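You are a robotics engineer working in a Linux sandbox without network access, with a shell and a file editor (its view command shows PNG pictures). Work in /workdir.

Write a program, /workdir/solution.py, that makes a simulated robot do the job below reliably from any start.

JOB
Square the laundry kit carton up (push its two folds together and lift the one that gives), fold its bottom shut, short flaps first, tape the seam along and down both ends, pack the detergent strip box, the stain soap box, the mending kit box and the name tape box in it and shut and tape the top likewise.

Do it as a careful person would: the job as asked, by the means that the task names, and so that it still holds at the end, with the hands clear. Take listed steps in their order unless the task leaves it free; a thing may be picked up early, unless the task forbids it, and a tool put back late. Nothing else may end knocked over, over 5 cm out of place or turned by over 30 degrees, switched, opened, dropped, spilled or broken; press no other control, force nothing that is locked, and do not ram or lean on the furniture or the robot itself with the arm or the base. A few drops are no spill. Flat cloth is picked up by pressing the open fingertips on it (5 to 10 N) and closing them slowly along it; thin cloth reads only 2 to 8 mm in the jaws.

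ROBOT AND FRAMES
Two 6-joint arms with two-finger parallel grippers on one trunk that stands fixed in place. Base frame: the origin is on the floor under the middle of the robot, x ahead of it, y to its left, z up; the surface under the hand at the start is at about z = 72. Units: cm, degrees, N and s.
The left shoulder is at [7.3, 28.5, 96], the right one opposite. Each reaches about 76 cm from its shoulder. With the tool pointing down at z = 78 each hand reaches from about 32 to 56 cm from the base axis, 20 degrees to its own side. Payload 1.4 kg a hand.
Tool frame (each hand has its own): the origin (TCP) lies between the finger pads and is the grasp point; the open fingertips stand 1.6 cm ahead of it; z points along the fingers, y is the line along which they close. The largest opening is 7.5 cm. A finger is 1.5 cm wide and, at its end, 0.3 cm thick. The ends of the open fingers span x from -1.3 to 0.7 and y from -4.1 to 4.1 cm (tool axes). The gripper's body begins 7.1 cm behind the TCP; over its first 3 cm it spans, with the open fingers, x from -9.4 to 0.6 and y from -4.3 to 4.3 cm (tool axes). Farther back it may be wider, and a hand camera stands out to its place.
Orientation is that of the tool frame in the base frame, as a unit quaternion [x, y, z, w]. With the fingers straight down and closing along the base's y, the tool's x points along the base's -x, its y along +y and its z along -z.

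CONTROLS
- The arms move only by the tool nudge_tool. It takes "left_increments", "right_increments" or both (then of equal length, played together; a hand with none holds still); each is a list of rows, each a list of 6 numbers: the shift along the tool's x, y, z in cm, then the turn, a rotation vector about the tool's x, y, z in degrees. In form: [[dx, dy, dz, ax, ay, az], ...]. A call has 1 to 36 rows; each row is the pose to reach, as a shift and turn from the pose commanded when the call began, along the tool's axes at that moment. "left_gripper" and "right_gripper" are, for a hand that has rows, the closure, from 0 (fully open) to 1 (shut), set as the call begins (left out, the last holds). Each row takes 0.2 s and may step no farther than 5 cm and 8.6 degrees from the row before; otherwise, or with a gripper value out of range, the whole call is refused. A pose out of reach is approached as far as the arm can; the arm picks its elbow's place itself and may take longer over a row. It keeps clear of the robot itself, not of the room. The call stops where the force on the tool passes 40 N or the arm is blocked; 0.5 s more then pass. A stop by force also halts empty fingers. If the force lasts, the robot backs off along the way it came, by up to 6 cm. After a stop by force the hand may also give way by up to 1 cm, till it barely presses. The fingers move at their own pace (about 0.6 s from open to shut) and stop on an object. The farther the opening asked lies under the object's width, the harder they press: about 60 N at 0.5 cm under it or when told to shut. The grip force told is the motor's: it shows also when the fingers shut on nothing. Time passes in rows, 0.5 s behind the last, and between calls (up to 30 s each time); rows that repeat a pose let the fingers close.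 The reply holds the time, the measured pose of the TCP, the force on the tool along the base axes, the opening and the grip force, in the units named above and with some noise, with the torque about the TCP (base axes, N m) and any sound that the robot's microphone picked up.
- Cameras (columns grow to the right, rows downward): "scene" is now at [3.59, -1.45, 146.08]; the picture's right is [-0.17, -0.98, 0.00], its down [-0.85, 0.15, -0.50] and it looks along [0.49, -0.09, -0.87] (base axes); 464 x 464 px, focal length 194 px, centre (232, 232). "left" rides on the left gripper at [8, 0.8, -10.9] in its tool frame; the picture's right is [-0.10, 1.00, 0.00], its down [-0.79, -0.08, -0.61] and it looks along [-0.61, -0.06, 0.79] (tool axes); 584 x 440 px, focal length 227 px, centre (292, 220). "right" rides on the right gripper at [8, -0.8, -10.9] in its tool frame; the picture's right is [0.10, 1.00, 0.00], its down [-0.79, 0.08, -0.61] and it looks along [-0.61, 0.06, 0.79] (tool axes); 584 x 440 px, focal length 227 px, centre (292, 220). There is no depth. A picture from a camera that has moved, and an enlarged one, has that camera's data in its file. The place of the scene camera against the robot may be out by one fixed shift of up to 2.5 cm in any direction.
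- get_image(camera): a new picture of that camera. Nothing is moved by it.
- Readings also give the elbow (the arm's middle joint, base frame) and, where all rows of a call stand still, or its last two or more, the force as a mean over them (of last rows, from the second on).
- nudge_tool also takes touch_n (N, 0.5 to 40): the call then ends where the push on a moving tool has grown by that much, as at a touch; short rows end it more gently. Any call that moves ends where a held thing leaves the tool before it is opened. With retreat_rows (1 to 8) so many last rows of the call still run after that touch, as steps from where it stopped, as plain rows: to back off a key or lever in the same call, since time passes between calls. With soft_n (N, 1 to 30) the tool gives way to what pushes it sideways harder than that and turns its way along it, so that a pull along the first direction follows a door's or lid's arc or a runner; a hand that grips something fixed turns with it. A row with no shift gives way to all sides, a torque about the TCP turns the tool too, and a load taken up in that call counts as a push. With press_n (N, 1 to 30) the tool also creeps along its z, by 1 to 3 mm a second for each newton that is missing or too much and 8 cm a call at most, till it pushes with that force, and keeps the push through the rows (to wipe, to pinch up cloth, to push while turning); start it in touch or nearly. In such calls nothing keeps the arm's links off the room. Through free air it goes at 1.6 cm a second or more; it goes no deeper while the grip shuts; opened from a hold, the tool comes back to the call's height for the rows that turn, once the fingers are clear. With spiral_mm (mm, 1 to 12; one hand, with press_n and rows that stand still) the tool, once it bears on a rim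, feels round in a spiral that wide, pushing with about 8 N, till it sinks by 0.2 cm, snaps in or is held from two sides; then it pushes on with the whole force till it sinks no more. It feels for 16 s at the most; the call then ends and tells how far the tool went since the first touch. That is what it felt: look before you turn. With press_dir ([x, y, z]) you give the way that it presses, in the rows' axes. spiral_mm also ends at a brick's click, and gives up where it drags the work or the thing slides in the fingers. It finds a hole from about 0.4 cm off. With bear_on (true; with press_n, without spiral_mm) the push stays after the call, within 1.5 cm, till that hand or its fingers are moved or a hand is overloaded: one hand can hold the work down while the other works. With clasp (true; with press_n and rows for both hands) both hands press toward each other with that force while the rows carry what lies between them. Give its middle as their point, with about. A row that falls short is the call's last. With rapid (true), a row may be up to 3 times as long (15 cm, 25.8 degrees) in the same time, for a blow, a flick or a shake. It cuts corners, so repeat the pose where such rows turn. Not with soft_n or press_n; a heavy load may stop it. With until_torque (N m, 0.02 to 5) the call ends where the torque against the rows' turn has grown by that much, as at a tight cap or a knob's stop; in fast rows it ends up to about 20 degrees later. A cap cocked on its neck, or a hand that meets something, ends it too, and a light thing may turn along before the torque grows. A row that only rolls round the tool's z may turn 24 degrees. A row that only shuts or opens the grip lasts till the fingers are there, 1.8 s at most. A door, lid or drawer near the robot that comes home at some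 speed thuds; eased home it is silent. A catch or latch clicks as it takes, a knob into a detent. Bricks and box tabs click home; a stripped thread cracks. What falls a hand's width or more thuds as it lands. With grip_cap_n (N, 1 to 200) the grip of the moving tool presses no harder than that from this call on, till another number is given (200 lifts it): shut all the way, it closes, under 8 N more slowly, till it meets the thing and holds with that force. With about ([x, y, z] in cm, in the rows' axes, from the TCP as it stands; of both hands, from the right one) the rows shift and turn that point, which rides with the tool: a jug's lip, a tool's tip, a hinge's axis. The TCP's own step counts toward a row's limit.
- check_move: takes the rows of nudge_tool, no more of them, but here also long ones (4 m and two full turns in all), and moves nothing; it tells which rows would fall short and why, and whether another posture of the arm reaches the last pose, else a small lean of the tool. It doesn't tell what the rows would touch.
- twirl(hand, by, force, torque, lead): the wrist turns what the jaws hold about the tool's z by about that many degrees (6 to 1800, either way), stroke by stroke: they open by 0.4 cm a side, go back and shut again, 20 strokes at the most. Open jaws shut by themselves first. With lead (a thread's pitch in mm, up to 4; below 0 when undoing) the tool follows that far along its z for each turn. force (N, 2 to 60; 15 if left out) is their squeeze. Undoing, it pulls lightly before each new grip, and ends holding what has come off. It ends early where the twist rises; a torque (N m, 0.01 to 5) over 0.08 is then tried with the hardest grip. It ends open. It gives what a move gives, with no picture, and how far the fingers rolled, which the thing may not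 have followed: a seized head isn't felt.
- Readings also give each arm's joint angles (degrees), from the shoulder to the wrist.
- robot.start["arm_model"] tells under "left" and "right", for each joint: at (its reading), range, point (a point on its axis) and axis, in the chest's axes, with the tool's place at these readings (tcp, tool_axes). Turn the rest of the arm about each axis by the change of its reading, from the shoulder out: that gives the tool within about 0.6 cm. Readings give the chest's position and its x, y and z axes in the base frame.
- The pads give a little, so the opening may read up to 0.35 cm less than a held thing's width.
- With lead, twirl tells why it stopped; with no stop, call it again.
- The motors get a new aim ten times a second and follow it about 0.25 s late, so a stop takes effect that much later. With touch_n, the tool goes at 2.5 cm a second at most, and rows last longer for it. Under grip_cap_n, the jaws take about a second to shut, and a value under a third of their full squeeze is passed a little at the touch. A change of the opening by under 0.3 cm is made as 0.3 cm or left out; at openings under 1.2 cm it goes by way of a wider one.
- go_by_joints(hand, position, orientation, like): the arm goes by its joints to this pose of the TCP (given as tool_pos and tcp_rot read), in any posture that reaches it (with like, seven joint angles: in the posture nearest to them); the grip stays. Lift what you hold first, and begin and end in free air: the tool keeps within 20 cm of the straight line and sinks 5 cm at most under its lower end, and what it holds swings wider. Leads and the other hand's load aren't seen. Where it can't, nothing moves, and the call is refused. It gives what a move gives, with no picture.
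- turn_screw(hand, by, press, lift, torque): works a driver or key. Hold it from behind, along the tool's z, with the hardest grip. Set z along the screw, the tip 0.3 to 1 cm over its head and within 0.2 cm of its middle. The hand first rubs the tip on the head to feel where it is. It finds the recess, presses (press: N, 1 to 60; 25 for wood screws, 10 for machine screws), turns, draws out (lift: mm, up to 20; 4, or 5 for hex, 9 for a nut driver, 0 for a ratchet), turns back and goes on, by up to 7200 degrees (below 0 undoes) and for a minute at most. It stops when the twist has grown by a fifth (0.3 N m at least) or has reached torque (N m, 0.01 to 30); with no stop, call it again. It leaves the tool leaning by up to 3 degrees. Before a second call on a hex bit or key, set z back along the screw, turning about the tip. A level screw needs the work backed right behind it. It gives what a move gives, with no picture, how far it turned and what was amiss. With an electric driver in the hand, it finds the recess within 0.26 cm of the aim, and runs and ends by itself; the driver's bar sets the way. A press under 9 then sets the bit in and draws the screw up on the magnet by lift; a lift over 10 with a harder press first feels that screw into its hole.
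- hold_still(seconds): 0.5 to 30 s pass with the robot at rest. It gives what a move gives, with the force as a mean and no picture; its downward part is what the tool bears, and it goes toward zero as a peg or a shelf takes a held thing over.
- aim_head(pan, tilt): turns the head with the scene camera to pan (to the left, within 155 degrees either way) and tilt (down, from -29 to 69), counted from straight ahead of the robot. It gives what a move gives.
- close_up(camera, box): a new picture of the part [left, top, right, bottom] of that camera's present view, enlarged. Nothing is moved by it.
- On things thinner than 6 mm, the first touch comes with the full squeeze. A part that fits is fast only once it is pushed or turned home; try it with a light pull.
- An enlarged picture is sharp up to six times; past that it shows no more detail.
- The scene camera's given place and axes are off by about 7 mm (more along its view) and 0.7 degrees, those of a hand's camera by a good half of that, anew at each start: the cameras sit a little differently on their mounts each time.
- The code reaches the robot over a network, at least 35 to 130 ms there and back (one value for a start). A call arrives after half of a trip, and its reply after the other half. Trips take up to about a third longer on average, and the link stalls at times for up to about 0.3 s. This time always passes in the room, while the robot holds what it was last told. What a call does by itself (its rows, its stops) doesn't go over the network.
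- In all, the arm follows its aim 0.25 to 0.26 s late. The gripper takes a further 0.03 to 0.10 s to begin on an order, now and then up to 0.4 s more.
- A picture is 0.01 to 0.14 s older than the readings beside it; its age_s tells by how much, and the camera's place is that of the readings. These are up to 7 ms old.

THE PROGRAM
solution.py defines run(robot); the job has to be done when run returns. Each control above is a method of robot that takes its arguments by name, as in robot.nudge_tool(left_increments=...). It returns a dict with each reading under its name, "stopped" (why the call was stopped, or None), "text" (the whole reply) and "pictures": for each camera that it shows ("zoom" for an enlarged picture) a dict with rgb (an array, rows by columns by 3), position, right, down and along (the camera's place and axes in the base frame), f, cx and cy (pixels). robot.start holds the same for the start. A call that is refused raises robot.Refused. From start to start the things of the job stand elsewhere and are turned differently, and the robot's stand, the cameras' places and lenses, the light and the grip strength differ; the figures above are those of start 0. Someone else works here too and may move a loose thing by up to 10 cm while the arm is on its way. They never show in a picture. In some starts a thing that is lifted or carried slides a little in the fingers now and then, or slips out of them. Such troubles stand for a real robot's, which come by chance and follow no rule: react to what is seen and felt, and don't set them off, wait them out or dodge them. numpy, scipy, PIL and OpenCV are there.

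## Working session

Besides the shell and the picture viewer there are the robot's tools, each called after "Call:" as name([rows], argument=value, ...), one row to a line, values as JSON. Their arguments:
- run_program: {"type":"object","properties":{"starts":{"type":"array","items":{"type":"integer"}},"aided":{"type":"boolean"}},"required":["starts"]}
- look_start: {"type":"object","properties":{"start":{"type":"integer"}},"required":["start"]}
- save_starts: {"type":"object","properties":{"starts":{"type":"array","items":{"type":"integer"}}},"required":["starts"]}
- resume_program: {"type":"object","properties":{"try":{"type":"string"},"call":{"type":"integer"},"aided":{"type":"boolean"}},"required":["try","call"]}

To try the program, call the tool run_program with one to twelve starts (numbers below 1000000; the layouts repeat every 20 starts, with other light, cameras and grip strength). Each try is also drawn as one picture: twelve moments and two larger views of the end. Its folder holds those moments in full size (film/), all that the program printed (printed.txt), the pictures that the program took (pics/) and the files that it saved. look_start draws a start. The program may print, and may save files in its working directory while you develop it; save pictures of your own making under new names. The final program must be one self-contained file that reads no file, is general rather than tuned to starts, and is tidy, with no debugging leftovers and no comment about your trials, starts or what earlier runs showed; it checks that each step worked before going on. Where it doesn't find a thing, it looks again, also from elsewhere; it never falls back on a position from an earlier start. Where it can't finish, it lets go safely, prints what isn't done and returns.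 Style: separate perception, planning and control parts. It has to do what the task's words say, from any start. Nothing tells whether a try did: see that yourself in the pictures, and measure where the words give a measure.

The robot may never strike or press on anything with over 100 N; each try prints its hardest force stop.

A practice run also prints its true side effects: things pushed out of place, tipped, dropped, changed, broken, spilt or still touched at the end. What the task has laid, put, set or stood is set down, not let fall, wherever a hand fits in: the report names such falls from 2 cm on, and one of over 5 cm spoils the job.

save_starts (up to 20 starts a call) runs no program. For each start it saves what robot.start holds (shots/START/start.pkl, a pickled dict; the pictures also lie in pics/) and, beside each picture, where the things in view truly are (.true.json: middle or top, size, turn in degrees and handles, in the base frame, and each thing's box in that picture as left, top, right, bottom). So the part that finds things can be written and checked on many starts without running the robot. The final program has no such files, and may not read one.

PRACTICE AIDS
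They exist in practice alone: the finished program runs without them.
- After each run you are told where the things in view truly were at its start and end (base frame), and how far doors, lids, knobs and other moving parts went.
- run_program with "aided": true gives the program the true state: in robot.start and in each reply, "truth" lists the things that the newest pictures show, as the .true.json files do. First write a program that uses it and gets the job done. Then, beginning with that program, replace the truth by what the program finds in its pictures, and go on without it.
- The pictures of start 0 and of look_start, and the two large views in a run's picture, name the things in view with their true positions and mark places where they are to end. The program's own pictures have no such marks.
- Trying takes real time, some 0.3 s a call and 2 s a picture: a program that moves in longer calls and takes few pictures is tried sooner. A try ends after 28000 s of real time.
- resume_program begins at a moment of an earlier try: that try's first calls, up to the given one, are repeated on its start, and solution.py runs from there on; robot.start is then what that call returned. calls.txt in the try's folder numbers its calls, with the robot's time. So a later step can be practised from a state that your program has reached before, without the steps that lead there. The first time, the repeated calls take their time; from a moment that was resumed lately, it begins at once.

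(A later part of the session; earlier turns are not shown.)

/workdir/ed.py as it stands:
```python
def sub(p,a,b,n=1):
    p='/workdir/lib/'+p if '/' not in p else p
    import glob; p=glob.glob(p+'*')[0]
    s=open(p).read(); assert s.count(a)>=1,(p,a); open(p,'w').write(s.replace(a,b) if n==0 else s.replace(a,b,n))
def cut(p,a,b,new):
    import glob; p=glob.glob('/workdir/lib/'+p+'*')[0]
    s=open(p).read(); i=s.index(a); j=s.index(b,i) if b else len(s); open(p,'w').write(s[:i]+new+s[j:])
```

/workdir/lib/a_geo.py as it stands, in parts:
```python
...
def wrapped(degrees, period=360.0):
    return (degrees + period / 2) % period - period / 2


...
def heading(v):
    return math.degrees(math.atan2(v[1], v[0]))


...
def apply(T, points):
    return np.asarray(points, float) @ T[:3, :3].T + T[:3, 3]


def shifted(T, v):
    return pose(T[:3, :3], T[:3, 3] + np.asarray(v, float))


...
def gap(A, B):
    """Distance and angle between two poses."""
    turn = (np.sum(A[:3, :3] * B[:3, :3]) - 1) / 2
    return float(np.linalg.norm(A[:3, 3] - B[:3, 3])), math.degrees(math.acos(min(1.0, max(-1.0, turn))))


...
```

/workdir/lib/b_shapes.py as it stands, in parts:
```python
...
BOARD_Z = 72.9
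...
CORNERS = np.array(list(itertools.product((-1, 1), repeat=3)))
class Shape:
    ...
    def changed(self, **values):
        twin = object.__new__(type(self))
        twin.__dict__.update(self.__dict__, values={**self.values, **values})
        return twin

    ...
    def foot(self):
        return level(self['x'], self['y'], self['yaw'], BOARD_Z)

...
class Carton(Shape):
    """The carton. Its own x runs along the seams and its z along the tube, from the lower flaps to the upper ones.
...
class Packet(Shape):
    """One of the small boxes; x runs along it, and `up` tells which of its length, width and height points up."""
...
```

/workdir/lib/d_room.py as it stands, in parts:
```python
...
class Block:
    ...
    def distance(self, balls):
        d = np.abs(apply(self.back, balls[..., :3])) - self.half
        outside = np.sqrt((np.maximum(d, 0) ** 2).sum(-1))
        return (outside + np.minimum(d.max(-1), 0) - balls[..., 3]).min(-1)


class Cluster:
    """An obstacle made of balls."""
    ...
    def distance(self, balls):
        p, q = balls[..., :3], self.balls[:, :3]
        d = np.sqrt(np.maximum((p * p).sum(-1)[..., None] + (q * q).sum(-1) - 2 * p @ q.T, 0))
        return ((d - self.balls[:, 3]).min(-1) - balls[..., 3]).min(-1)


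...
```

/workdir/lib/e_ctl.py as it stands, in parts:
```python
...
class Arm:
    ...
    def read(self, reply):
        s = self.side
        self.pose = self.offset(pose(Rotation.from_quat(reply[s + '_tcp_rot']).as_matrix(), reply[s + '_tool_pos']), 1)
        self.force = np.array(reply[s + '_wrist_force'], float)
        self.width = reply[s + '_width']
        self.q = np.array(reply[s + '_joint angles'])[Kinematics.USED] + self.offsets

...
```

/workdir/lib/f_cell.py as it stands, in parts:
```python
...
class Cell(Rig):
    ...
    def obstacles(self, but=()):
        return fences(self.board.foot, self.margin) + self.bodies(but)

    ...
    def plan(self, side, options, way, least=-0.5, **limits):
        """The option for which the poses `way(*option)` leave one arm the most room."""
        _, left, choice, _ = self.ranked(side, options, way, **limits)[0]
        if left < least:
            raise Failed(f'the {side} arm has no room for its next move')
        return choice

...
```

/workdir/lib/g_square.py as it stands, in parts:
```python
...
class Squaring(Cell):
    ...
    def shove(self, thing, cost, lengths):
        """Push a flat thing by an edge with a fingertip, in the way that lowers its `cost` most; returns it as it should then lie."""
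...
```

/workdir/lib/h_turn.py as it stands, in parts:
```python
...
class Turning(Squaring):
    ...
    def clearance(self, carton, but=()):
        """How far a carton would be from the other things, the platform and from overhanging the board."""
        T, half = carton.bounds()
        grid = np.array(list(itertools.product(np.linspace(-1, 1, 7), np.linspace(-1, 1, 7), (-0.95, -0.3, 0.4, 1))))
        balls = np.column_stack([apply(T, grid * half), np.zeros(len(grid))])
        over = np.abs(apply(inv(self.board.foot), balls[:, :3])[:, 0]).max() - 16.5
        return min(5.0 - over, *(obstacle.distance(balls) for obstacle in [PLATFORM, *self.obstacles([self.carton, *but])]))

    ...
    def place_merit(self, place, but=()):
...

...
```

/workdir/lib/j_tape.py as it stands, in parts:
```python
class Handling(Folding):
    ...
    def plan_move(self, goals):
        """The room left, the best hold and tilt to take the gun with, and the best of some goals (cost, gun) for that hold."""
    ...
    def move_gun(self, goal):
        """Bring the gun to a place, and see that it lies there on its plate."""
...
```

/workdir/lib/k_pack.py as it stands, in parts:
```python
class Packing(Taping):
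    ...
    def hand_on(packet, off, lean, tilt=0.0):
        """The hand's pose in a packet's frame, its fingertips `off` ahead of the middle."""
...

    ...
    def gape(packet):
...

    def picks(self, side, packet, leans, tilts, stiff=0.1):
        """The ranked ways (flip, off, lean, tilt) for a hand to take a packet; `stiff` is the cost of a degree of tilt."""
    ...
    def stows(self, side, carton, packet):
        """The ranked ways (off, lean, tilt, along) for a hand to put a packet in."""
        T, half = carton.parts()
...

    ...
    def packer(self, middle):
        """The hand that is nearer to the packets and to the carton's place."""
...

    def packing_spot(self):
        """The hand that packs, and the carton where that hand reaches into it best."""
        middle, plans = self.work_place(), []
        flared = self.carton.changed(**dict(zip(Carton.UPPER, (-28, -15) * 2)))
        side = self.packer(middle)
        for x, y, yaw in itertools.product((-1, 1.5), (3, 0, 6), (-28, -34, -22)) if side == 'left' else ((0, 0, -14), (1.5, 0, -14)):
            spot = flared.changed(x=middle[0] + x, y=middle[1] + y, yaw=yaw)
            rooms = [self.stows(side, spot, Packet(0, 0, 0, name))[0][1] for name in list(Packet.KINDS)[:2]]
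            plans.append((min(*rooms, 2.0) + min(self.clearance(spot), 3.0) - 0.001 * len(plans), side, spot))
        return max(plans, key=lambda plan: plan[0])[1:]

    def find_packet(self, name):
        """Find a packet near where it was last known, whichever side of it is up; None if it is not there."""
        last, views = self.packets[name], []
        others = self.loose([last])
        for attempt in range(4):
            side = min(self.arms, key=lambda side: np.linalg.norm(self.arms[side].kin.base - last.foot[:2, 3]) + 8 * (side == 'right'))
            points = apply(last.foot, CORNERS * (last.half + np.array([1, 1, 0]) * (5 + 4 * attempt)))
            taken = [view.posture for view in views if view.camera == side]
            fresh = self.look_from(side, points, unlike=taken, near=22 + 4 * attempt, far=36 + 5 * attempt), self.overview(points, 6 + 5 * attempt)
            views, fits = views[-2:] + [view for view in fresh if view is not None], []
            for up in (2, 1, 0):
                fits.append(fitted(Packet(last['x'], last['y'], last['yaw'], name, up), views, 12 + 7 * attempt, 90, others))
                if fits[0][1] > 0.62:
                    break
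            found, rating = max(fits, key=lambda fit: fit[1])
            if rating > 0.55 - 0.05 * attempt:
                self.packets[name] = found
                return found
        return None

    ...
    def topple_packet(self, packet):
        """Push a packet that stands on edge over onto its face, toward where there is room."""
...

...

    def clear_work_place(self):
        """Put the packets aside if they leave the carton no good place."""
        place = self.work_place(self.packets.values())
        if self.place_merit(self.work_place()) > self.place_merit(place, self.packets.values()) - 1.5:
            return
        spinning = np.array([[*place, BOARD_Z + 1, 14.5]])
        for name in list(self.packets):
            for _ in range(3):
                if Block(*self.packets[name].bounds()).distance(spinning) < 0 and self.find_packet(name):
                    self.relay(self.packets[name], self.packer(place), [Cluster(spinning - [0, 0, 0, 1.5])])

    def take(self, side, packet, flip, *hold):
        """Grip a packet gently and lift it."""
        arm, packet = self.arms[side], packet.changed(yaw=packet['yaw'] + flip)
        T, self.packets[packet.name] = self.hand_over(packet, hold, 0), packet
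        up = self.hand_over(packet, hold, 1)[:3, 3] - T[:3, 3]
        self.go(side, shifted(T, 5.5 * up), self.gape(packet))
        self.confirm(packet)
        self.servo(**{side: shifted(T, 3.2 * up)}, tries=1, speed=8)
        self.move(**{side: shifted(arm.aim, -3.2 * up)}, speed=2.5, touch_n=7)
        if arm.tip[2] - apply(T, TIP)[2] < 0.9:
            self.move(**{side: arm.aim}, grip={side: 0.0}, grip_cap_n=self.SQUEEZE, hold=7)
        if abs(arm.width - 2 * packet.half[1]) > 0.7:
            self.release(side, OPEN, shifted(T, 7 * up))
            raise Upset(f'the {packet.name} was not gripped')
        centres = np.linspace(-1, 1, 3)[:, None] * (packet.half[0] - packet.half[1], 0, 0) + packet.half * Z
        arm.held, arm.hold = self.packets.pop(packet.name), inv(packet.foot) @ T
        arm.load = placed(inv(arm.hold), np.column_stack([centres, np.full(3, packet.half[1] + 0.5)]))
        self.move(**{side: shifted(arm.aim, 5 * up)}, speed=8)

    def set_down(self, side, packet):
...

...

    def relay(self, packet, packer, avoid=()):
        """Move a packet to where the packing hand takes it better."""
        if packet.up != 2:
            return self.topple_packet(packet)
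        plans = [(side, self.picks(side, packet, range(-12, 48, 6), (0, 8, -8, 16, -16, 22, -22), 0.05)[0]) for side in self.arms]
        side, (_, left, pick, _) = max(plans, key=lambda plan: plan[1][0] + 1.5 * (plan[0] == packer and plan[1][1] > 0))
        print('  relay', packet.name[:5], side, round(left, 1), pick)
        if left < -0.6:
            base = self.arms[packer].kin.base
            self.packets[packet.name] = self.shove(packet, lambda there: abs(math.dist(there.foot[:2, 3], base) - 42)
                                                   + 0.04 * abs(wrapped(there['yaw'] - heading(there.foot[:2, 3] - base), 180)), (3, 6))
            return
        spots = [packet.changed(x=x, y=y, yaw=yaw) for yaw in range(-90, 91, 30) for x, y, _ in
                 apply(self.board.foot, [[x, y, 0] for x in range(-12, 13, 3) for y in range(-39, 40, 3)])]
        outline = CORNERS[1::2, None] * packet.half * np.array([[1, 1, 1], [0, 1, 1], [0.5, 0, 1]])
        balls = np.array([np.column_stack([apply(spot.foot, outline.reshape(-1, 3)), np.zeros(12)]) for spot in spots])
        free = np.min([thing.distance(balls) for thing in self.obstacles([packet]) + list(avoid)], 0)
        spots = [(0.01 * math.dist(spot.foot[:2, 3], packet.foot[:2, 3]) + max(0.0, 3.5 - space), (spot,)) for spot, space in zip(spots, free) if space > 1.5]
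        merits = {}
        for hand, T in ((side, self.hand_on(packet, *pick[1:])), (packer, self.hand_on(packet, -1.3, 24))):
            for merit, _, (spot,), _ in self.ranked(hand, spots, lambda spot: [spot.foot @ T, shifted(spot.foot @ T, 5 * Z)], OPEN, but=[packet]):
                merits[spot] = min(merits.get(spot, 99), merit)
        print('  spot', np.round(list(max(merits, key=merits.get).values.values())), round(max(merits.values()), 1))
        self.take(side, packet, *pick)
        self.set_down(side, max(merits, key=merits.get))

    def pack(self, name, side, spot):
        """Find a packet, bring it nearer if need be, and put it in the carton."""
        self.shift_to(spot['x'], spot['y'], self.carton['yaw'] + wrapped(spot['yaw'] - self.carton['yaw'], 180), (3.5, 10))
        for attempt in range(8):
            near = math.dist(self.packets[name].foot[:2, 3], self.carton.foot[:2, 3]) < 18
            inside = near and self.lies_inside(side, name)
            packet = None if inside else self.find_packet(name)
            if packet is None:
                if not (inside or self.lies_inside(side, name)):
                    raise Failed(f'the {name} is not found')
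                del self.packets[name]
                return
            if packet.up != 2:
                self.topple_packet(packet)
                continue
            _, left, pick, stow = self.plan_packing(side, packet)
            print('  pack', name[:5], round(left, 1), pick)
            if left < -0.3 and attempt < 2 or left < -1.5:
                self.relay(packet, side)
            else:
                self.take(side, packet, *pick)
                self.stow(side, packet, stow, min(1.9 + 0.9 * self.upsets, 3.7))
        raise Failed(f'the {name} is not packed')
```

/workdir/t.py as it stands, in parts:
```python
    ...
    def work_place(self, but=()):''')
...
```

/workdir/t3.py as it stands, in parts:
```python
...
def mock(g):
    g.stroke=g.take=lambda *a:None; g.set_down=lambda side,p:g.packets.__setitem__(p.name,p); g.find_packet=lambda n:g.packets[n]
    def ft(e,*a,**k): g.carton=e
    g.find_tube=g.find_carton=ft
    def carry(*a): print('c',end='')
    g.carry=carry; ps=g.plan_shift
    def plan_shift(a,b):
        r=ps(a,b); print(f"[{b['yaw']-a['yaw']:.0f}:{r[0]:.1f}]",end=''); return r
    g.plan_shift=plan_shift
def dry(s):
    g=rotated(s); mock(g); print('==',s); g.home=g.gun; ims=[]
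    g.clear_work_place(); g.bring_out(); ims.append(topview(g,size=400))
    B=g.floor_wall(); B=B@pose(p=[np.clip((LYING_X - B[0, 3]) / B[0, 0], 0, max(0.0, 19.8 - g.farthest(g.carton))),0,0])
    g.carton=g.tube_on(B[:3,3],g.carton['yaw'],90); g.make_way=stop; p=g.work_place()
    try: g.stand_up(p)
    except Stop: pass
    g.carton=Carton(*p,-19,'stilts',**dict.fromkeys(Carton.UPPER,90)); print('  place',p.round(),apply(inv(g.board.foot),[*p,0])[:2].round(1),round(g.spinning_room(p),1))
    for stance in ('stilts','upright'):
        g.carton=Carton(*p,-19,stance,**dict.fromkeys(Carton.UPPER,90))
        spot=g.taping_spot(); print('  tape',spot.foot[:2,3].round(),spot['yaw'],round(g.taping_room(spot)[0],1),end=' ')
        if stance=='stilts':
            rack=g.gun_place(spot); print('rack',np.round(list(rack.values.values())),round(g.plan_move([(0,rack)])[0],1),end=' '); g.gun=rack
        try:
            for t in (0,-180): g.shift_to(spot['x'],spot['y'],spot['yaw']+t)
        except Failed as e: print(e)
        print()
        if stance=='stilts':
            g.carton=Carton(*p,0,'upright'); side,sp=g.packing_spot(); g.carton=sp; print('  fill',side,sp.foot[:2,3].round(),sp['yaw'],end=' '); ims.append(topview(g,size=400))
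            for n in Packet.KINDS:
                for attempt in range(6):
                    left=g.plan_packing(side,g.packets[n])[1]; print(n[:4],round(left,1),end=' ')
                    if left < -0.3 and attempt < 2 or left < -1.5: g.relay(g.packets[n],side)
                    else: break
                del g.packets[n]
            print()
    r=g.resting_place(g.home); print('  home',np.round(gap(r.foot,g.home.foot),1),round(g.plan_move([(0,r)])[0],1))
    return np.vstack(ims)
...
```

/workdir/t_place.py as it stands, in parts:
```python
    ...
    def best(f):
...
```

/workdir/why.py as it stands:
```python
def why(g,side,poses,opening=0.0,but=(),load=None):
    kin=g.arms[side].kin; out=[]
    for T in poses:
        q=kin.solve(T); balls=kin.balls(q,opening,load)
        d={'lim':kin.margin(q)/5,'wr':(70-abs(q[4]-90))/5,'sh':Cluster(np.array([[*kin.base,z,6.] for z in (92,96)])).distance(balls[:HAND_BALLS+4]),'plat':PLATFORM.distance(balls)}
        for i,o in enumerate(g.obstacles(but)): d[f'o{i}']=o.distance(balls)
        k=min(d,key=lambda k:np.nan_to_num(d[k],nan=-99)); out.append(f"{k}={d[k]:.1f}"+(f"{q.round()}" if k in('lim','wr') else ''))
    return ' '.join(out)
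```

```bash
cd /workdir && cat lib/i_flaps.py
```

```text
class Folding(Turning):
    """Folding the upper flaps of the standing carton shut, each hand from its own side of the seam."""
    # A fingertip's ways: how far out from the middle and how high over the rim, the tool's lean and the push in N.
    FLARE = ((8.3, 10.0, 36), (8.6, 5.8, 36), (12.0, 5.6, 35), (14.2, 4.8, 33), (15.5, 3.7, 31), (12.5, 6.0, 34), (12.0, 11.0, 36))
    SPLAY = ((7.3, 5.7, 42), (9.0, 5.2, 42), (10.2, 4.6, 42), (6.5, 6.0, 42), (6.5, 11.0, 42))
    SHORT = ((11.2, 5.7, 35), (9.7, 5.2, 33), (8.2, 4.3, 31), (7.0, 2.9, 28), (6.3, 1.2, 26),
             (6.6, -2.0, 22, -1), (7.3, -3.4, 18, -2), (8.3, -4.1, 15, -3), (9.0, -4.5, 13, -4), (9.5, -4.7, 12, -5))
    LONG = ((13.2, 11.0, 34), (12.5, 6.3, 28), (8.8, 6.0, 26), (7.4, 5.5, 28), (6.0, 4.9, 32), (4.6, 4.2, 38), (3.4, 2.8, 44), (2.9, 0.6, 46))

    def seam(self, carton=None):
        """A frame in the middle of the carton's rim, x along the seam and away from the robot."""
        carton = carton or self.carton
        return level(carton['x'], carton['y'], wrapped(carton['yaw'] + 20, 180) - 20, BOARD_Z + carton.rim)

    def plan_flaps(self, options, steps, at, touch=(), sides=('left', 'right')):
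        """For each hand, what gives its poses for some steps; `at(arm, *choice, *step)` is a hand's pose."""
        arms = [self.arms[side] for side in sides]
        tasks = [(options, lambda *c, arm=arm: [at(arm, *c, *step[:3]) for step in steps]) for arm in arms]
        if len(arms) == 2:
            choices = self.plan_both(*tasks, but=[self.carton], touch=touch)
        else:
            choices = [self.plan(*sides, *tasks[0], -2.0, but=[self.carton], avoid=[Cluster(self.other(*sides).balls())])]
        return [lambda *steps, arm=arm, c=c: [at(arm, *c, *step) for step in steps] for arm, c in zip(arms, choices)]

    def plan_shorts(self, steps):
        S, (T, half) = self.seam(), self.carton.changed(**{'long+': -12, 'long-': -12}).parts()
        squaring = np.clip(0.17 * (90 - self.carton['spread']), -2.5, 2.5)

        def at(arm, yaw, tilt, out, height, lean, push=0.0, down=0.0):
            R, (out, height) = rot(Y, tilt * arm.way) @ tool_down(-arm.way * yaw, lean), (np.resize(v, 2)[int(arm.way < 0)] for v in (out, height))
            tip = [-arm.way * out, arm.way * np.interp(height, (-3.5, 1, 4.5, 5.7), (2.8, 0, squaring, squaring - 0.8)), height - 0.4]
            return arm.kin.straining(S @ tip_at(R, tip), push * arm.way * S[:3, 0] - down * Z)

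        return self.plan_flaps(variants((85, 72, 98, 60), (0, 7, -7, 14)), steps, at, [Block(T[i], half[i]) for i in (5, 7)])

    def over_long(self, arm, yaw, along, out, height, lean, push=0.0, down=0.0):
        S = self.seam()
        T = S @ tip_at(tool_down(-arm.way * yaw, lean), [along, arm.way * out, height])
        return arm.kin.straining(T, -push * arm.way * S[:3, 1] - down * Z)

    def plan_longs(self, middle):
        return self.plan_flaps(variants((80, 65, 95, 50), middle * np.array([1, 0.5, 0])), self.LONG, self.over_long)

    def plan_splay(self, steps):
        """Pulling the long walls apart along a diagonal takes the shear out of a limp tube."""
        spread = self.carton['spread']
        skew = self.carton.limp * (np.clip(0.9 + 0.33 * (spread - 90), 0.2, 3.4) + 7.5 * cos(spread))
        return self.plan_flaps(variants((80, 65, 95, 50)), steps, lambda arm, yaw, *step: self.over_long(arm, yaw, -arm.way * skew, *step))

    def approach(self, left, right, steps):
        """Bring both fingertips over the carton and down to where they begin their push."""
        self.go_both(*left(steps[0]), *right(steps[0]), 0.0)
        self.confirm(self.carton)
        self.move(*left(steps[1]), *right(steps[1]), speed=8)

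    def flare(self, plan, steps, seconds):
        """Bend two opposite flaps outward."""
        left, right = plan(steps)
        self.approach(left, right, steps)
        self.march(left(*steps[2:5]), right(*steps[2:5]))
        self.wait(seconds)
        self.move(left(*steps[5:]), right(*steps[5:]), speed=8)

    def flare_longs(self):
        """Take the long flaps out of the short ones' way."""
        leaning = np.clip(max(self.carton['long+'], self.carton['long-']), 0, 40)
        out, height = min(4.4, HALF[1] - FLAP * sin(leaning) - 1.2), FLAP * cos(leaning) - 1.7
        self.flare(self.plan_splay, ((out, 10.5, 42), (out, height, 42)) + self.SPLAY, 3)
        self.carton = self.carton.changed(**{'long+': -12, 'long-': -12})

    def open_wide(self):
        """Flare all four flaps, to let a hand in between them."""
        self.flare_longs()
        self.flare(self.plan_shorts, self.FLARE, 5)
        self.find_flaps(-28, -12)

    def give_way(self):
        """Take both fingertips off flaps that do not fold."""
        away = unit((self.left.tip - self.right.tip) * (1, 1, 0))
        self.move(*([shifted(arm.pose, arm.way * out * away + up * Z) for out, up in ((0.5, 0), (3, 1.5), (3, 9))] for arm in self.arms.values()), speed=8)
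        return False

    def ends(self):
        """The short flaps by the hand that folds them."""
        return dict(zip(self.arms, ('short-', 'short+')[::1 if self.seam()[:3, 0] @ self.carton.foot[:3, 0] > 0 else -1]))

    def fold_shorts(self, packed):
        """Fold the short flaps far past the level, so that they stay there; False if they jam.

        In the packed carton the far one goes only as far as the goods."""
        flared = np.radians([max(0.0, -self.carton[name]) for name in self.ends().values()])
        out = 13.5 + FLAP * np.sin(flared)
        start = (out + 0.4, 10.0, 36), (out, FLAP * np.cos(flared) - 1.85, 36)
        left, right = self.plan_shorts(start + self.SHORT + (((6.9, 6.3), (-2.7, 1.2), 22),) * packed)
        self.approach(left, right, start)
        self.servo(*left(start[1]), *right(start[1]), tries=1)
        if not self.march(left(*self.SHORT[:5]), right(*self.SHORT[:5])):
            return self.give_way()
        if packed:
            self.move(right=right(*self.SHORT[5:7]), speed=2, touch_n=7)
        why = self.move(left(*self.SHORT[5:]), None if packed else right(*self.SHORT[5:]), speed=3, hold=2, touch_n=24)
        print('  shorts', self.left.force.round(), self.right.force.round(), round(self.right.tip[2] - self.seam()[2, 3], 1), str(why)[:70])
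        leaving, ways = [(7.4, -3.0, 19), (7.0, 0, 25), (7.0, 4, 30), (7.0, 11, 40)], {'left': left, 'right': right}

        def way_out(side):
            return ways[side](leaving[int(self.arms[side].tip[2] - self.seam()[2, 3] > -2.7)], *leaving[1:])

        if packed and 'other' in str(why):
            self.wait(15)
            self.move(right=way_out('right')[:3] + right((11, 11, 40)), speed=7)
            del ways['right']
            why = self.move(left(*self.SHORT[6:]), speed=3, hold=2, touch_n=24)
        if not why:
            self.wait(20)
        self.move(**{side: way_out(side) for side in ways}, speed=7)
        return True

    def fold_over(self, side, ways):
        """Fold the long flaps in turn, one hand pressing its short flap and the carton down till a long flap lies over it."""
        arm, first = self.arms[side], self.other(side)
        S, (T, half) = self.seam(), self.carton.parts()
        folding = first.kin.balls(first.kin.solve(np.array(ways[first.side](*self.LONG))))

        def over(yaw, lean, out, height):
            return S @ tip_at(tool_down(-arm.way * yaw, lean), [-arm.way * out, 3.0 * arm.way, height])

        hold = self.plan(side, variants((85, 72, 98, 60), (32, 26, 38), (7.3, 6.3)), lambda *c: [over(*c, height) for height in (11, -1)], -2.0,
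                         but=[self.carton], touch=[Block(T[i], half[i]) for i in (5, 7)], avoid=[Cluster(folding.reshape(-1, 4))])
        self.go_both(**{side: over(*hold, 11), first.side: ways[first.side](self.LONG[0])[0]}, opening=0.0)
        self.confirm(self.carton)
        self.move(**{side: over(*hold, 3)}, speed=8)
        self.servo(**{side: over(*hold, -0.5)}, tries=1, speed=4)
        self.move(**{side: shifted(arm.aim, -3.2 * Z)}, speed=2, touch_n=5)
        self.move(**{side: arm.kin.straining(arm.aim, -9 * Z)}, speed=2)
        self.move(**{first.side: ways[first.side](self.LONG[1])}, speed=8)
        folded = self.march(**{first.side: ways[first.side](*self.LONG[2:7])})
        if folded:
            self.move(**{first.side: ways[first.side](self.LONG[7], (2.9, 0.5, 46, 0, 6))}, speed=3)
        self.move(**{side: [over(*hold, 4), over(*hold, 11)] + ways[side](*self.LONG[:2]) * folded}, speed=8)
        return folded and self.march(**{side: ways[side](*self.LONG[2:7])})

    def fold_longs(self, holder):
        """Fold the long flaps and press their creases; False if they are held up by the short ones."""
        left, right = self.plan_longs(-2.0 * self.arms[holder].way if holder else 0.0)
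        if holder:
            folded = self.fold_over(holder, dict(left=left, right=right))
        else:
            self.approach(left, right, self.LONG)
            folded = self.march(left(*self.LONG[2:7]), right(*self.LONG[2:7]))
        if not folded:
            return self.give_way()
        self.move(left(self.LONG[7]), right(self.LONG[7]), speed=4)
        self.move(left((2.9, 0.4, 46, 0, 10)), right((2.9, 0.4, 46, 0, 10)), speed=2)
        self.wait(20)
        leaving = (3.3, 2.6, 44), (5, 6, 44), (9, 12, 40)
        self.move(left(*leaving), right(*leaving), speed=8)
        return True

    def find_flaps(self, short, long, span=4.0, turn=10.0):
        """Find the carton, whose upper flaps are expected at about these angles, and the angles that they have."""
        expected = self.carton.changed(spread=90, **dict(zip(Carton.UPPER, (short, long) * 2)))
        views = self.watch(expected)
        carton = search(expected, views, span, turn, 1.0)[0]
        for _ in range(2):
            for part, name in ((5, 'long+'), (7, 'long-')):
                carton = scan(carton, name, np.arange(-45, 92, 5), views, part, self.board)
            for part, name in ((4, 'short+'), (6, 'short-')) if min(carton['long+'], carton['long-']) < 35 else ():
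                carton, shut = scan(carton, name, np.arange(105, -75, -5), views, part, self.board), carton.changed(**{name: 90})
                if carton[name] > 80 or (short > 80 and quality(shut, views, 0.35, parts=[part]) > 0.8):
                    carton = shut
            free = [name for name in Carton.UPPER if name[0] == 'l' or carton[name] < 70] + ['spread'] * int(carton.stance == 'stilts' and long < 20)
            carton, rating = fitted(carton, views, 1.5, 5, self.loose([self.carton]), **dict.fromkeys(free, 6))
        self.carton = carton
        if rating < 0.5:
            self.find_carton(carton, **dict.fromkeys(free, 6))

    def fold_shut(self, packed):
        """Fold the short flaps and then the long ones."""
        place = self.work_place()
        if packed:
            self.find_flaps(-28, -15)
        for attempt in range(5):
            off = wrapped(self.carton['yaw'] + 19, 180)
            if self.shift_to(*place, self.carton['yaw'] - off + np.clip(off, -8, 6), (3.5 if attempt else 5 + 2 * packed, 12)) and (packed or attempt):
                self.find_flaps(self.carton['short+'], self.carton['long+'])
            for again in range(3):
                if self.carton['spread'] > 94 or max(self.carton['long+'], self.carton['long-']) > -4 or (attempt and not again):
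                    self.flare_longs()
                    self.find_flaps(self.carton['short+'], -18)
            self.find_flaps(90 if self.fold_shorts(packed) else 0, -12)
            raised = [side for side, name in self.ends().items() if self.carton[name] <= 80] or ['right'] * packed
            if len(raised) < 2 and min(self.carton['short+'], self.carton['short-']) > 50:
                self.find_flaps(90, 52 if self.fold_longs(*raised or [None]) else 0)
                if min(self.carton['long+'], self.carton['long-']) > 35:
                    return
            self.upsets += 1
        raise Failed('the flaps do not fold shut')
```

```bash
cd /workdir && cat lib/j_tape.py
```

```text
class Handling(Folding):
    """Finding the tape gun and moving it about with the right hand; a hold is the hand's pose along the gun's own axes."""
    WEIGHT, MASS_POINT = 4.7, np.array([-1.5, -1.2, 2.9])

    @staticmethod
    def hold_on(gun, flip, lean, tilt=0.0):
        """A hold on the handle from above; it lies farther back where the plate would be in the fingers' way."""
        point = apply(gun.frame, (-9.5 if gun.up == Gun.FLAT else -11.8, *Gun.HANDLE[1:]))
        return inv(gun.frame) @ pose(tool_down(gun['yaw'] + flip, lean), point + (0.035 * abs(tilt) - 0.6) * Z)

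    @staticmethod
    def reaching(gun, hold, tilt):
        """The hand's pose for a hold; if it comes tilted, the gun rolls into line as the fingers close."""
        T = gun.frame @ hold
        return turned(T, gun.foot[:3, 0], tilt, T[:3, 3])

    def bearing(self, gun, hold, push=(0, 0, 0)):
        """The command that holds the gun at a pose against its weight and pushes with its roller."""
        kin, back = self.right.kin, inv(hold)
        return kin.straining(kin.straining(gun @ hold, self.WEIGHT * Z, apply(back, self.MASS_POINT)), push, apply(back, Gun.ROLLER))

    def gun_spots(self, yaws, up=Gun.FLAT):
        """Places for the gun on the right part of the board."""
        spots = [Gun(*apply(self.board.foot, [x, y, 0])[:2], self.board['yaw'] + yaw, up)
                 for x, y, yaw in itertools.product(range(-6, 13, 3), range(-39, -14, 3), yaws)]
        return [gun for gun in spots if (np.abs(apply(inv(self.board.foot), gun.balls()[2:, :3])[:, :2]) < (16, 43)).all()]

    def find_gun(self):
        """Find the gun near where it was last known, however it has come to rest."""
        others, views = self.loose([self.gun]), []
        for attempt in range(5):
            last, (T, half) = self.gun, self.gun.bounds()
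            points = apply(T, CORNERS * (half + np.array([2, 3, 0]) * (1 + 2 * attempt)))
            taken = [view.posture for view in views if view.camera == 'right']
            fresh = self.look_from('right', points, unlike=taken, near=22 + 3 * attempt, far=38 + 4 * attempt), self.overview(points, 12)
            views = views[-2:] + [view for view in fresh if view is not None]
            fits = [fitted(last, views, 12, 30, others)]
            if fits[0][1] < 0.7:
                fits += [fitted(Gun(last['x'], last['y'], 0, up), views, 20 + 6 * attempt, 180, others) for up in Gun.STANCES]
            found, rating = max(fits, key=lambda fit: fit[1])
            if rating > 0.42:
                self.gun = found
            if rating > 0.7 - 0.06 * attempt:
                return
        raise Failed('the tape gun is not found')

    def take_gun(self, hold, tilt=0.0):
        arm, T = self.right, self.reaching(self.gun, hold, tilt)
        self.go('right', shifted(T, 8 * Z), 6.0)
        self.confirm(self.gun)
        self.move(right=shifted(T, 3 * Z), speed=10)
        self.servo(right=T, tries=2, speed=6)
        self.move(right=arm.aim, grip={'right': 0.0}, hold=4)
        print('  width', arm.width, arm.force.round())
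        if not -0.6 < arm.width - (2.2 if self.gun.up in (Gun.FLAT, Gun.FLIPPED) else 3.4) < 1.1:
            self.release('right', 6.0, shifted(T, 9 * Z))
            raise Upset('the tape gun was not gripped')
        arm.held, arm.hold, arm.load, self.gun = self.gun, hold, placed(inv(hold), Gun.BALLS + [0, 0, 0, 0.7]), None
        self.move(right=[self.bearing(shifted(T @ inv(hold), up * Z), hold) for up in (1, 5 + 0.1 * abs(tilt))], speed=6)

    def release(self, side, opening, way):
        arm = self.arms[side]
        arm.held, arm.load = None, None
        self.move(**{side: arm.aim}, grip={side: opening}, grip_cap_n=200, hold=3)
        self.move(**{side: way}, speed=10)

    def lay_gun(self, gun):
        """Set the gun down; one that is set down on a slant settles in the stance that it leans to."""
        hold, T = self.right.hold, gun.frame
        self.go('right', self.bearing(shifted(T, 6 * Z), hold), speed=15)
        self.move(right=self.bearing(shifted(T, 2.5 * Z), hold), speed=8)
        self.servo(right=shifted(T @ hold, 1.5 * Z), tries=1, speed=6)
        self.move(right=[self.bearing(T, hold), T @ hold], speed=2, hold=1, touch_n=16)
        self.gun = Gun(gun['x'], gun['y'], gun['yaw'], max(Gun.STANCES, key=lambda up: np.dot(up, gun.up)))
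        out = self.right.aim @ pose(p=-4.5 * Z)
        self.release('right', 5.6, [out, shifted(out, 5 * Z)])

    def holds(self, gun):
        """The ranked ways (flip, lean, tilt) to take the gun where it is."""
        options = [(cost + 0.05 * abs(choice[2]), choice) for cost, choice in variants((0, 180), (10, 25, -5, -20, 40, -35), (0, 12, -12, 24, -24))]

        def way(*choice):
            return [shifted(self.reaching(gun, self.hold_on(gun, *choice), choice[2]), up * Z) for up in (0, 8)]

        roll = Cluster(gun.balls()[4:] - [0, 0, 0, 3 if gun.up == Gun.FLAT else 1])
        return self.ranked('right', options, way, 6.0, but=[self.gun], avoid=[roll])

    def plan_move(self, goals):
        """The room left, the best hold and tilt to take the gun with, and the best of some goals (cost, gun) for that hold."""
        plans = []
        for merit, left, choice, _ in self.holds(self.gun)[:8]:
            hold = self.hold_on(self.gun, *choice)
            put = self.ranked('right', [(cost, (goal, goal.frame)) for cost, goal in goals], lambda _, T: [T @ hold, shifted(T @ hold, 6 * Z)],
                              5.0, but=[self.gun], load=placed(inv(hold), Gun.BALLS))[0]
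            plans.append((min(merit, put[0]) + 0.3 * (merit + put[0]), min(left, put[1]), (hold, choice[2]), put[2][0]))
        return max(plans, key=lambda plan: plan[0])[1:]

    def plan_righting(self):
        """A move that rolls the gun about its length, toward lying on its plate."""
        toward, rolls = (Gun.ON_BACK, (82, 76)) if self.gun.up == Gun.FLIPPED else (Gun.FLAT, (66, 56, 48))
        middle = apply(self.board.foot, [2, -28, 0])
        return self.plan_move([(0.5 * i + 0.08 * math.dist(middle, spot.foot[:3, 3]), spot) for i, roll in enumerate(rolls) for spot in
                               self.gun_spots(range(0, 360, 30), np.multiply(self.gun.up, cos(roll)) + np.multiply(toward, sin(roll)))])

    def topple(self, thing, half, height, cost):
        """Push a thing that stands on edge over with a fingertip, at some height; `cost` rates its own y (1) or the opposite way."""
        def way(toward, yaw, lean):
            R, ahead = tool_down(yaw, lean), thing.foot[:3, 1] * toward
            start = thing.foot[:3, 3] + height * Z - ahead * (half + bulge(R, ahead, 2.0))
            return [tip_at(R, start + ahead * along + up * Z) for along, up in ((-2, 6), (-2, 0), (0.85 * height, 0), (0.85 * height, 6))]

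        costs = {toward: cost(toward) for toward in (1, -1)}
        options = [(price + costs[choice[0]], choice) for price, choice in variants(costs, (0, 30, -30, 60, -60, -90), (15, 0, 30, 45, 55))]
        side, (_, left, choice, _) = max(((side, self.ranked(side, options, way, but=[thing])[0]) for side in self.arms), key=lambda plan: plan[1][0])
        print('  topple', side, round(left, 1), choice, costs)
        if left < -1.0:
            raise Failed(f'the {thing.name} is out of reach')
        self.go(side, way(*choice)[0], 0.0)
        self.move(**{side: way(*choice)[1:]}, speed=4)

    def topple_gun(self):
        """Tip the gun over to the side where it stays on the board and can be taken."""
        def cost(toward):
            T = turned(self.gun.frame, self.gun.foot[:3, 0], -90 * toward, apply(self.gun.foot, [0, 2.6 * toward, 0]))
            fallen = Gun(*apply(T, Gun.MIDDLE * Z)[:2], heading(T[:3, 0]), Gun.FLAT if T[2, 2] > 0 else Gun.FLIPPED)
            free = min(obstacle.distance(fallen.balls()) for obstacle in self.obstacles([self.gun]))
            beyond = (np.abs(apply(inv(self.board.foot), fallen.foot[:3, 3])[:2]) - (16, 44)).max()
            return 1.5 * (fallen.up == Gun.FLIPPED) + np.clip([-self.holds(fallen)[0][1], -free, beyond], 0, 6).sum()

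        self.topple(self.gun, 2.9, 9.0, cost)

    def move_gun(self, goal):
        """Bring the gun to a place, and see that it lies there on its plate."""
        for moves in range(8):
            distance, angle = gap(self.gun.frame, goal.frame)
            if distance < 2.8 and angle < 12:
                return
            if not moves:
                self.find_gun()
            left, hold, place = self.plan_move([(0.0, goal)]) if self.gun.up == Gun.FLAT else self.plan_righting()
            if left < -0.5 and self.gun.up == Gun.FLAT:
                spots = self.gun_spots(range(0, 360, 30))
                left, hold, place = self.plan_move([(np.dot(gap(spot.foot, goal.foot), (0.05, 0.02)), spot) for spot in spots])
            print('  gun', self.gun.up, np.round(list(self.gun.values.values())), round(left, 1), hold[1], np.round(list(place.values.values())), np.round(place.up, 2))
            if left < -0.5 and self.gun.up in (Gun.ON_BACK, Gun.ON_BELLY):
                self.topple_gun()
            elif left < -2.0:
                raise Failed('the tape gun cannot be taken where it lies')
            else:
                self.take_gun(*hold)
                self.lay_gun(place)
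            self.find_gun()
        raise Failed('the tape gun does not get to its place')


class Taping(Handling):
    """Working the tape gun with the right hand while the left one holds the flaps down."""
    WORKING = pose(tool_down(180, -25), [-10, -2.6, 2.3])  # the hold to tape with
    # The roller's way: how far along the seam and how high over the lid, the gun's slope, and the push along and up in N.
    STRIP = ((17.8, -3.5, 83, 0, 0), (16, -5, 84, 0, 0), (12.6, -5, 84, -5, 0), (12.6, -2.8, 82, -4, 1), (12.6, 1, 79, -2.2, 1),
             (10.7, 1.25, 76, -1, -7), (8, 1.25, 72, -1.5, -8), (4.5, 1.25, 67, -1, -8), (-5, 1.25, 55, -1.5, -8), (-5, 14, 55, 0, 0))
    laid = None

    @staticmethod
    def gun_on(S, along, up, slope, aside=0.0):
        """The gun's pose with its roller at a place over the seam S."""
        u, v = cos(slope) * X - sin(slope) * Z, sin(slope) * X + cos(slope) * Z
        return S @ tip_at(np.column_stack([u, v, np.cross(u, v)]), [along, aside, PLY + up], Gun.ROLLER)

    def holding(self, S, yaw, lean, up=0.5, force=0.0, along=-7.0):
        return self.left.kin.straining(S @ tip_at(tool_down(yaw, lean), [along, 0, up]), -force * Z)

    def taping_room(self, carton):
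        """The room left when this carton is taped, and the left hand's turn and lean for it."""
        S, load = self.seam(carton), placed(inv(self.WORKING), Gun.BALLS)
        limits = dict(but=[self.carton, self.gun], touch=[Block(*carton.changed(**dict.fromkeys(Carton.UPPER, 90)).bounds())])
        _, right, _, q = self.ranked('right', variants(), lambda: [self.gun_on(S, *step[:3]) @ self.WORKING for step in self.STRIP],
                                     load=load, **limits)[0]
        _, left, choice, _ = self.ranked('left', variants((0, 10, -10), (45, 55, 35)), lambda *c: [self.holding(S, *c, 1.5), self.holding(S, *c, 7, 0, -11)],
                                         OPEN, avoid=[Cluster(self.right.kin.balls(q[7], 2.3, load))], **limits)[0]
        return min(left, right), choice

    def taping_spot(self):
        """The carton where it is best taped: with room to spin it, and turned so that the gun works over the board."""
        middle = self.work_place()
        spots = [self.carton.changed(x=middle[0] + x, y=middle[1] + y, yaw=yaw)
                 for x in (0, -2.5, 2.5) for y in (0, -3, -6, 3) for yaw in (-42, -50, -58, -66)]

        def merit(spot):
            spinning = min(self.clearance(spot.changed(yaw=yaw)) for yaw in range(0, 180, 30))
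            far = max(0.0, math.dist(spot.foot[:2, 3], self.left.kin.base) - 54)
            cost = 0.08 * math.dist(middle, spot.foot[:2, 3]) + 0.6 * far + 0.05 * abs(spot['yaw'] + 61)
            return min(self.taping_room(spot)[0], 3.0) + min(spinning, 2.5) - cost

        return max(spots, key=merit)

    def gun_place(self, carton):
        """Where the gun can lie so that the right hand takes it both ways, clear of the spinning carton."""
        spinning = Cluster(np.array([[carton['x'], carton['y'], BOARD_Z + z, 15.0] for z in (0, 8, 16)]))
        options = [(0.01 * (gun['yaw'] - self.board['yaw']) + 0.04 * math.dist(apply(inv(self.board.foot), gun.foot[:3, 3]), (4, -32, 0))
                    + 0.3 * max(0.0, 5 - spinning.distance(gun.balls())), (gun,))
                   for gun in self.gun_spots(range(0, 100, 8)) if spinning.distance(gun.balls()) > 0]

        def way(gun):
            return [shifted(gun.frame @ hold, up * Z) for hold in (self.hold_on(gun, 0, 10), self.WORKING) for up in (0, 9)]

        return self.plan('right', options, way, opening=5.5, but=[self.gun, self.carton], avoid=[spinning])[0]

    def resting_place(self, home):
        """A place for the gun close to where it lay at first, where the hand has room to let go of it."""
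        middle = apply(home.foot, [-3.6, -1, 0])
        places = [(0.08 * abs(turn) + 0.6 * abs(out), shifted(turned(home.foot, Z, turn, middle), out * self.board.foot[:3, 0]))
                  for turn in (0, 8, -8, 15, -15) for out in (0, 1.5)]
        guns = [(cost, Gun(*T[:2, 3], heading(T[:3, 0]))) for cost, T in places]
        return max(guns, key=lambda option: min(max(left for _, left, choice, _ in self.holds(option[1]) if not choice[2]), 3.0) - option[0])[1]

    def lay_strip(self, rack):
        """Lay one strip up the far end wall and along the seam, well past its middle.

        If it came off the roll in one piece, `laid` is where the carton stood for it."""
        S, (_, choice), off = self.seam(), self.taping_room(self.carton), np.zeros(5)

        def roller(*steps):
            return [self.bearing(self.gun_on(S, *step[:3]), self.WORKING, S[:3, :3] @ (step[3], 0, step[4])) for step in steps + off]

        def rolled():
            return apply(inv(S) @ self.right.pose @ inv(self.WORKING), Gun.ROLLER)[::2] - (0, PLY)

        self.go('left', self.holding(S, *choice, 9), OPEN)
        self.confirm(self.carton)
        self.servo(self.holding(S, *choice, 5.5), tries=1)
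        self.move([self.holding(S, *choice, 2), self.holding(S, *choice, 0.5, 7)], speed=4, hold=2)
        print('  hold', self.left.force.round(), end=' ')
        self.move(self.left.kin.straining(self.left.aim, -np.clip(21 - self.left.force[2], 0, 12) * Z), speed=3, hold=2)
        print(self.left.force.round())
        self.left.busy, self.carton = True, self.carton.changed(**dict.fromkeys(Carton.UPPER, 90))
        self.find_gun()
        distance, angle = gap(self.gun.frame, rack.frame)
        if distance > 4.5 or angle > 20:
            raise Upset('the tape gun has been moved')
        self.take_gun(self.WORKING)
        self.go('right', *roller(self.STRIP[0]), speed=15)
        self.move(right=roller(self.STRIP[1]), speed=8, hold=2)
        self.move(right=roller(self.STRIP[2]), speed=3, hold=2)
        wall, self.heard = rolled()[0], []
        off[0] = np.clip(wall - self.STRIP[2][0], -1.5, 1.5)
        self.move(right=roller(self.STRIP[3]), speed=3)
        for up in np.arange(-1.8, 4, 0.55):  # feel for the edge: a roller that flies over it breaks the tape
            self.move(right=roller((self.STRIP[4][0], up, *self.STRIP[4][2:])), speed=2, hold=1)
            print('  edge', round(up, 1), rolled(), self.heard[-1:])
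            if rolled()[0] < wall - 0.9:
                break
        off[1] = np.clip(rolled()[1] - self.STRIP[5][1], -2, 2)
        self.move(right=roller(*self.STRIP[5:8]), speed=3, hold=1)
        print('  lid', rolled(), self.heard)
        whole = 'rip' in str(self.heard) and 'snap' not in str(self.heard) and rolled()[0] < self.STRIP[6][0]
        self.left.busy = False
        self.move([self.holding(S, *choice, 2.5), self.holding(S, *choice, 7, 0, -11)], speed=8)
        self.make_way('left', self.right.kin.balls(self.right.kin.solve(np.array(roller(*self.STRIP[7:]))), 2.3, self.right.load))
        if rolled()[0] < self.STRIP[6][0]:
            self.move(right=roller(self.STRIP[8]), speed=3, hold=1)
        self.move(right=roller((rolled()[0] - off[0], *self.STRIP[9][1:])), speed=6)
        self.laid = self.carton.foot if whole else None
        self.lay_gun(rack)

    def shows_tape(self, views):
        """Whether tape is seen up to the seam's far end; looks from elsewhere while a part of that is hidden."""
        seen, banded = taped(self.seam(), views)
        for _ in range(2):
            if banded.mean() < 0.85 and not seen.all():
                views = views + self.watch(self.carton, elsewhere=True)
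                seen, banded = taped(self.seam(), views)
        print('  taped', seen.sum(), banded.sum())
        return banded.sum() > 0.85 * seen.sum()

    def tape_end(self, spot, yaw, rack):
        """Turn one end of the carton away from the robot and tape the seam from there."""
        self.move_gun(rack)
        if self.laid is None:
            self.shift_to(spot['x'], spot['y'], yaw)
            self.lay_strip(rack)
        views = self.find_carton(self.carton, 4, 10)
        whole, self.laid = self.laid is not None and gap(self.laid, self.carton.foot)[0] < 3, None
        for name in ('long+', 'long-'):
            self.carton = scan(self.carton, name, (90, 55), views)
        if not whole or min(self.carton['long+'], self.carton['long-']) < 90 or not self.shows_tape(views):
            raise Upset('the tape does not lie as it should')
```

```bash
cd /workdir && cat > e1.py <<'E'
from ed import *
cut('k_',"    def packing_spot(self):","    def find_packet(",'''    def packing_spot(self):
        """The hand that packs, and the carton where that hand reaches into it and past it best."""
        middle, plans = self.work_place(), []
        flared = self.carton.changed(**dict(zip(Carton.UPPER, (-28, -15) * 2)))
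        side = self.packer(middle)
        if side == 'left':
            places = [(middle[0] + x, middle[1] + y, yaw) for x, y, yaw in itertools.product((-1, 1.5), (3, 0, 6), (-28, -34, -22))]
        else:
            places = [(*apply(self.board.foot, [-1.5, y, 0])[:2], self.board['yaw'] + turn) for y in (1, 4) for turn in (8, 16)]
        for x, y, yaw in places:
            spot = flared.changed(x=x, y=y, yaw=yaw)
            rooms = [self.stows(side, spot, Packet(0, 0, 0, name))[0][1] for name in list(Packet.KINDS)[:2]]
            plans.append((min(*rooms, 2.0) + min(self.clearance(spot), 3.0) - 0.001 * len(plans), side, spot))
        return max(plans, key=lambda plan: plan[0])[1:]

''')
cut('k_',"    def clear_work_place(self):","    def take(",'''    def clear_work_place(self):
        """Put aside a packet that leaves the carton no good place."""
        for _ in range(3):
            places = {packet: self.work_place([packet]) for packet in self.packets.values()}
            packet = max(places, key=lambda packet: self.place_merit(places[packet], [packet]))
            if self.place_merit(places[packet], [packet]) < self.place_merit(self.work_place()) + 1.5:
                return
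            if self.find_packet(packet.name):
                self.relay(self.packets[packet.name], self.packer(places[packet]), places[packet])

''')
cut('k_',"    def relay(self, packet, packer, avoid=()):","    def pack(",'''    def free_spots(self, packet, avoid):
        """Places (cost, packet) on the board to put a packet down, off the gun's end of it."""
        spots = [packet.changed(x=x, y=y, yaw=packet['yaw'] + turn) for turn in range(-90, 91, 30) for x, y, _ in
                 apply(self.board.foot, [[x, y, 0] for x in range(-12, 13, 2) for y in range(-12, 41, 2)])]
        outline = (CORNERS[1::2, None] * packet.half * np.array([[1, 1, 1], [0, 1, 1], [0.5, 0, 1]])).reshape(-1, 3)
        balls = np.array([np.column_stack([apply(spot.foot, outline), np.zeros(len(outline))]) for spot in spots])
        free = np.min([thing.distance(balls) for thing in self.obstacles([packet]) + avoid], 0)
        return [(0.01 * math.dist(spot.foot[:2, 3], packet.foot[:2, 3]) + max(0.0, 3.5 - space), (spot,))
                for spot, space in zip(spots, free) if space > 1.0]

    def relay(self, packet, packer, away_from=None):
        """Move a packet to where the packing hand takes it better, or off a place where the carton will spin."""
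        if packet.up != 2:
            return self.topple_packet(packet)
        plans = [(side, self.picks(side, packet, range(-12, 48, 6), (0, 8, -8, 16, -16, 22, -22), 0.05)[0]) for side in self.arms]
        side, (_, left, pick, _) = max(plans, key=lambda plan: plan[1][0] + 1.5 * (plan[0] == packer and plan[1][1] > 0))
        print('  relay', packet.name[:5], side, round(left, 1), pick)
        if left < -0.6:
            base = self.arms[packer].kin.base
            self.packets[packet.name] = self.shove(packet, lambda there: abs(math.dist(there.foot[:2, 3], base) - 42)
                                                   + 0.04 * abs(wrapped(there['yaw'] - heading(there.foot[:2, 3] - base), 180)), (3, 6))
            return
        spinning = [] if away_from is None else [Cluster(np.array([[*away_from, BOARD_Z + 1, 13.5]]))]
        spots, merits = self.free_spots(packet.changed(yaw=packet['yaw'] + pick[0]), spinning), {}
        for hand, T in [(side, self.hand_on(packet, *pick[1:]))] + [(packer, self.hand_on(packet, -1.3, 18))] * (not spinning):
            ranked = self.ranked(hand, spots, lambda spot: [spot.foot @ T, shifted(spot.foot @ T, 5 * Z)], self.gape(packet), but=[packet])
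            for merit, _, (spot,), _ in ranked:
                merits[spot] = min(merits.get(spot, 99), merit)
        print('  spot', np.round(list(max(merits, key=merits.get).values.values())), round(max(merits.values()), 1))
        self.take(side, packet, *pick)
        self.set_down(side, max(merits, key=merits.get))

''')
E
python3 e1.py && python3 - <<'E'
s=open('/workdir/t3.py').read()
s=s.replace("    g.carry=carry;","    g.find_gun=lambda:None; g.take_gun=lambda *a:None; g.lay_gun=lambda p:setattr(g,'gun',p)\n    g.carry=carry;")
s=s.replace("print('rack',np.round(list(rack.values.values())),round(g.plan_move([(0,rack)])[0],1),end=' '); g.gun=rack","print('rack',np.round(list(rack.values.values()))); g.move_gun(rack)")
s=s.replace("print('  home',np.round(gap(r.foot,g.home.foot),1),round(g.plan_move([(0,r)])[0],1))","print('  home',np.round(gap(r.foot,g.home.foot),1)); g.move_gun(r)")
open('/workdir/t3.py','w').write(s)
E
time python3 t3.py "(0,9,10)"
```

```text
== 0
  shove carto right 1.2 [-7.8 12.8  0. ] 6.5 [ 86.  55. 180.] 11.9 4.3
  bring [3.5 1.6 0. ] 14 -0.2
  shove carto right 1.3 [-10.4  12.8   0. ] 2.5 [ 83.  45. 180.] 4.3 3.4
  bring [4.9 2.  0. ] 20 1.1
  stand right 1.6 [ 3. 35. -1. 44.] [-72.  34. -15.] -1.4
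  place [ 34. -15.] [-6.  12.5] -0.6
  tape [ 34. -15.] -58 3.4 rack [ 24. -45.  41.]
  gun (0, 0, 1) [  8. -53. -47.] 2.2 12 [ 24. -45.  41.] [0 0 1]
[-39:4.0]c[-90:3.8]c[-90:3.8]c
  fill right [ 31. -24.] -31.0 dete 0.5 stai -99.0   relay stain right 4.0 (0, 0, 30, -16)
  spot [ 59. -16.  12.] -0.4
stai 1.7 mend 2.6 name 3.8 
  tape [ 38. -13.] -66 2.2 [-47:0.1]c[-90:0.3]c[-90:4.0]c
  home [0. 0.]
  gun (0, 0, 1) [ 24. -45.  41.] 2.9 0 [  7. -53. -17.] [0 0 1]
  gun (0, 0, 1) [  7. -53. -17.] 2.9 0 [  7. -53. -17.] [0 0 1]
  gun (0, 0, 1) [  7. -53. -17.] 2.9 0 [  7. -53. -17.] [0 0 1]
  gun (0, 0, 1) [  7. -53. -17.] 2.9 0 [  7. -53. -17.] [0 0 1]
  gun (0, 0, 1) [  7. -53. -17.] 2.9 0 [  7. -53. -17.] [0 0 1]
  gun (0, 0, 1) [  7. -53. -17.] 2.9 0 [  7. -53. -17.] [0 0 1]
  gun (0, 0, 1) [  7. -53. -17.] 2.9 0 [  7. -53. -17.] [0 0 1]
  gun (0, 0, 1) [  7. -53. -17.] 2.9 0 [  7. -53. -17.] [0 0 1]Traceback (most recent call last):
  File "/workdir/t3.py", line 40, in <module>
    cv2.imwrite('v/m.png',np.hstack([dry(s) for s in eval(sys.argv[1])]))
                                     ~~~^^^
  File "/workdir/t3.py", line 38, in dry
    r=g.resting_place(g.home); print('  home',np.round(gap(r.foot,g.home.foot),1)); g.move_gun(r)
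                                                                                    ~~~~~~~~~~^^^
  File "<string>", line 155, in move_gun
Failed: the tape gun does not get to its place

real	0m13.441s
user	0m13.533s
sys	0m0.052s
```

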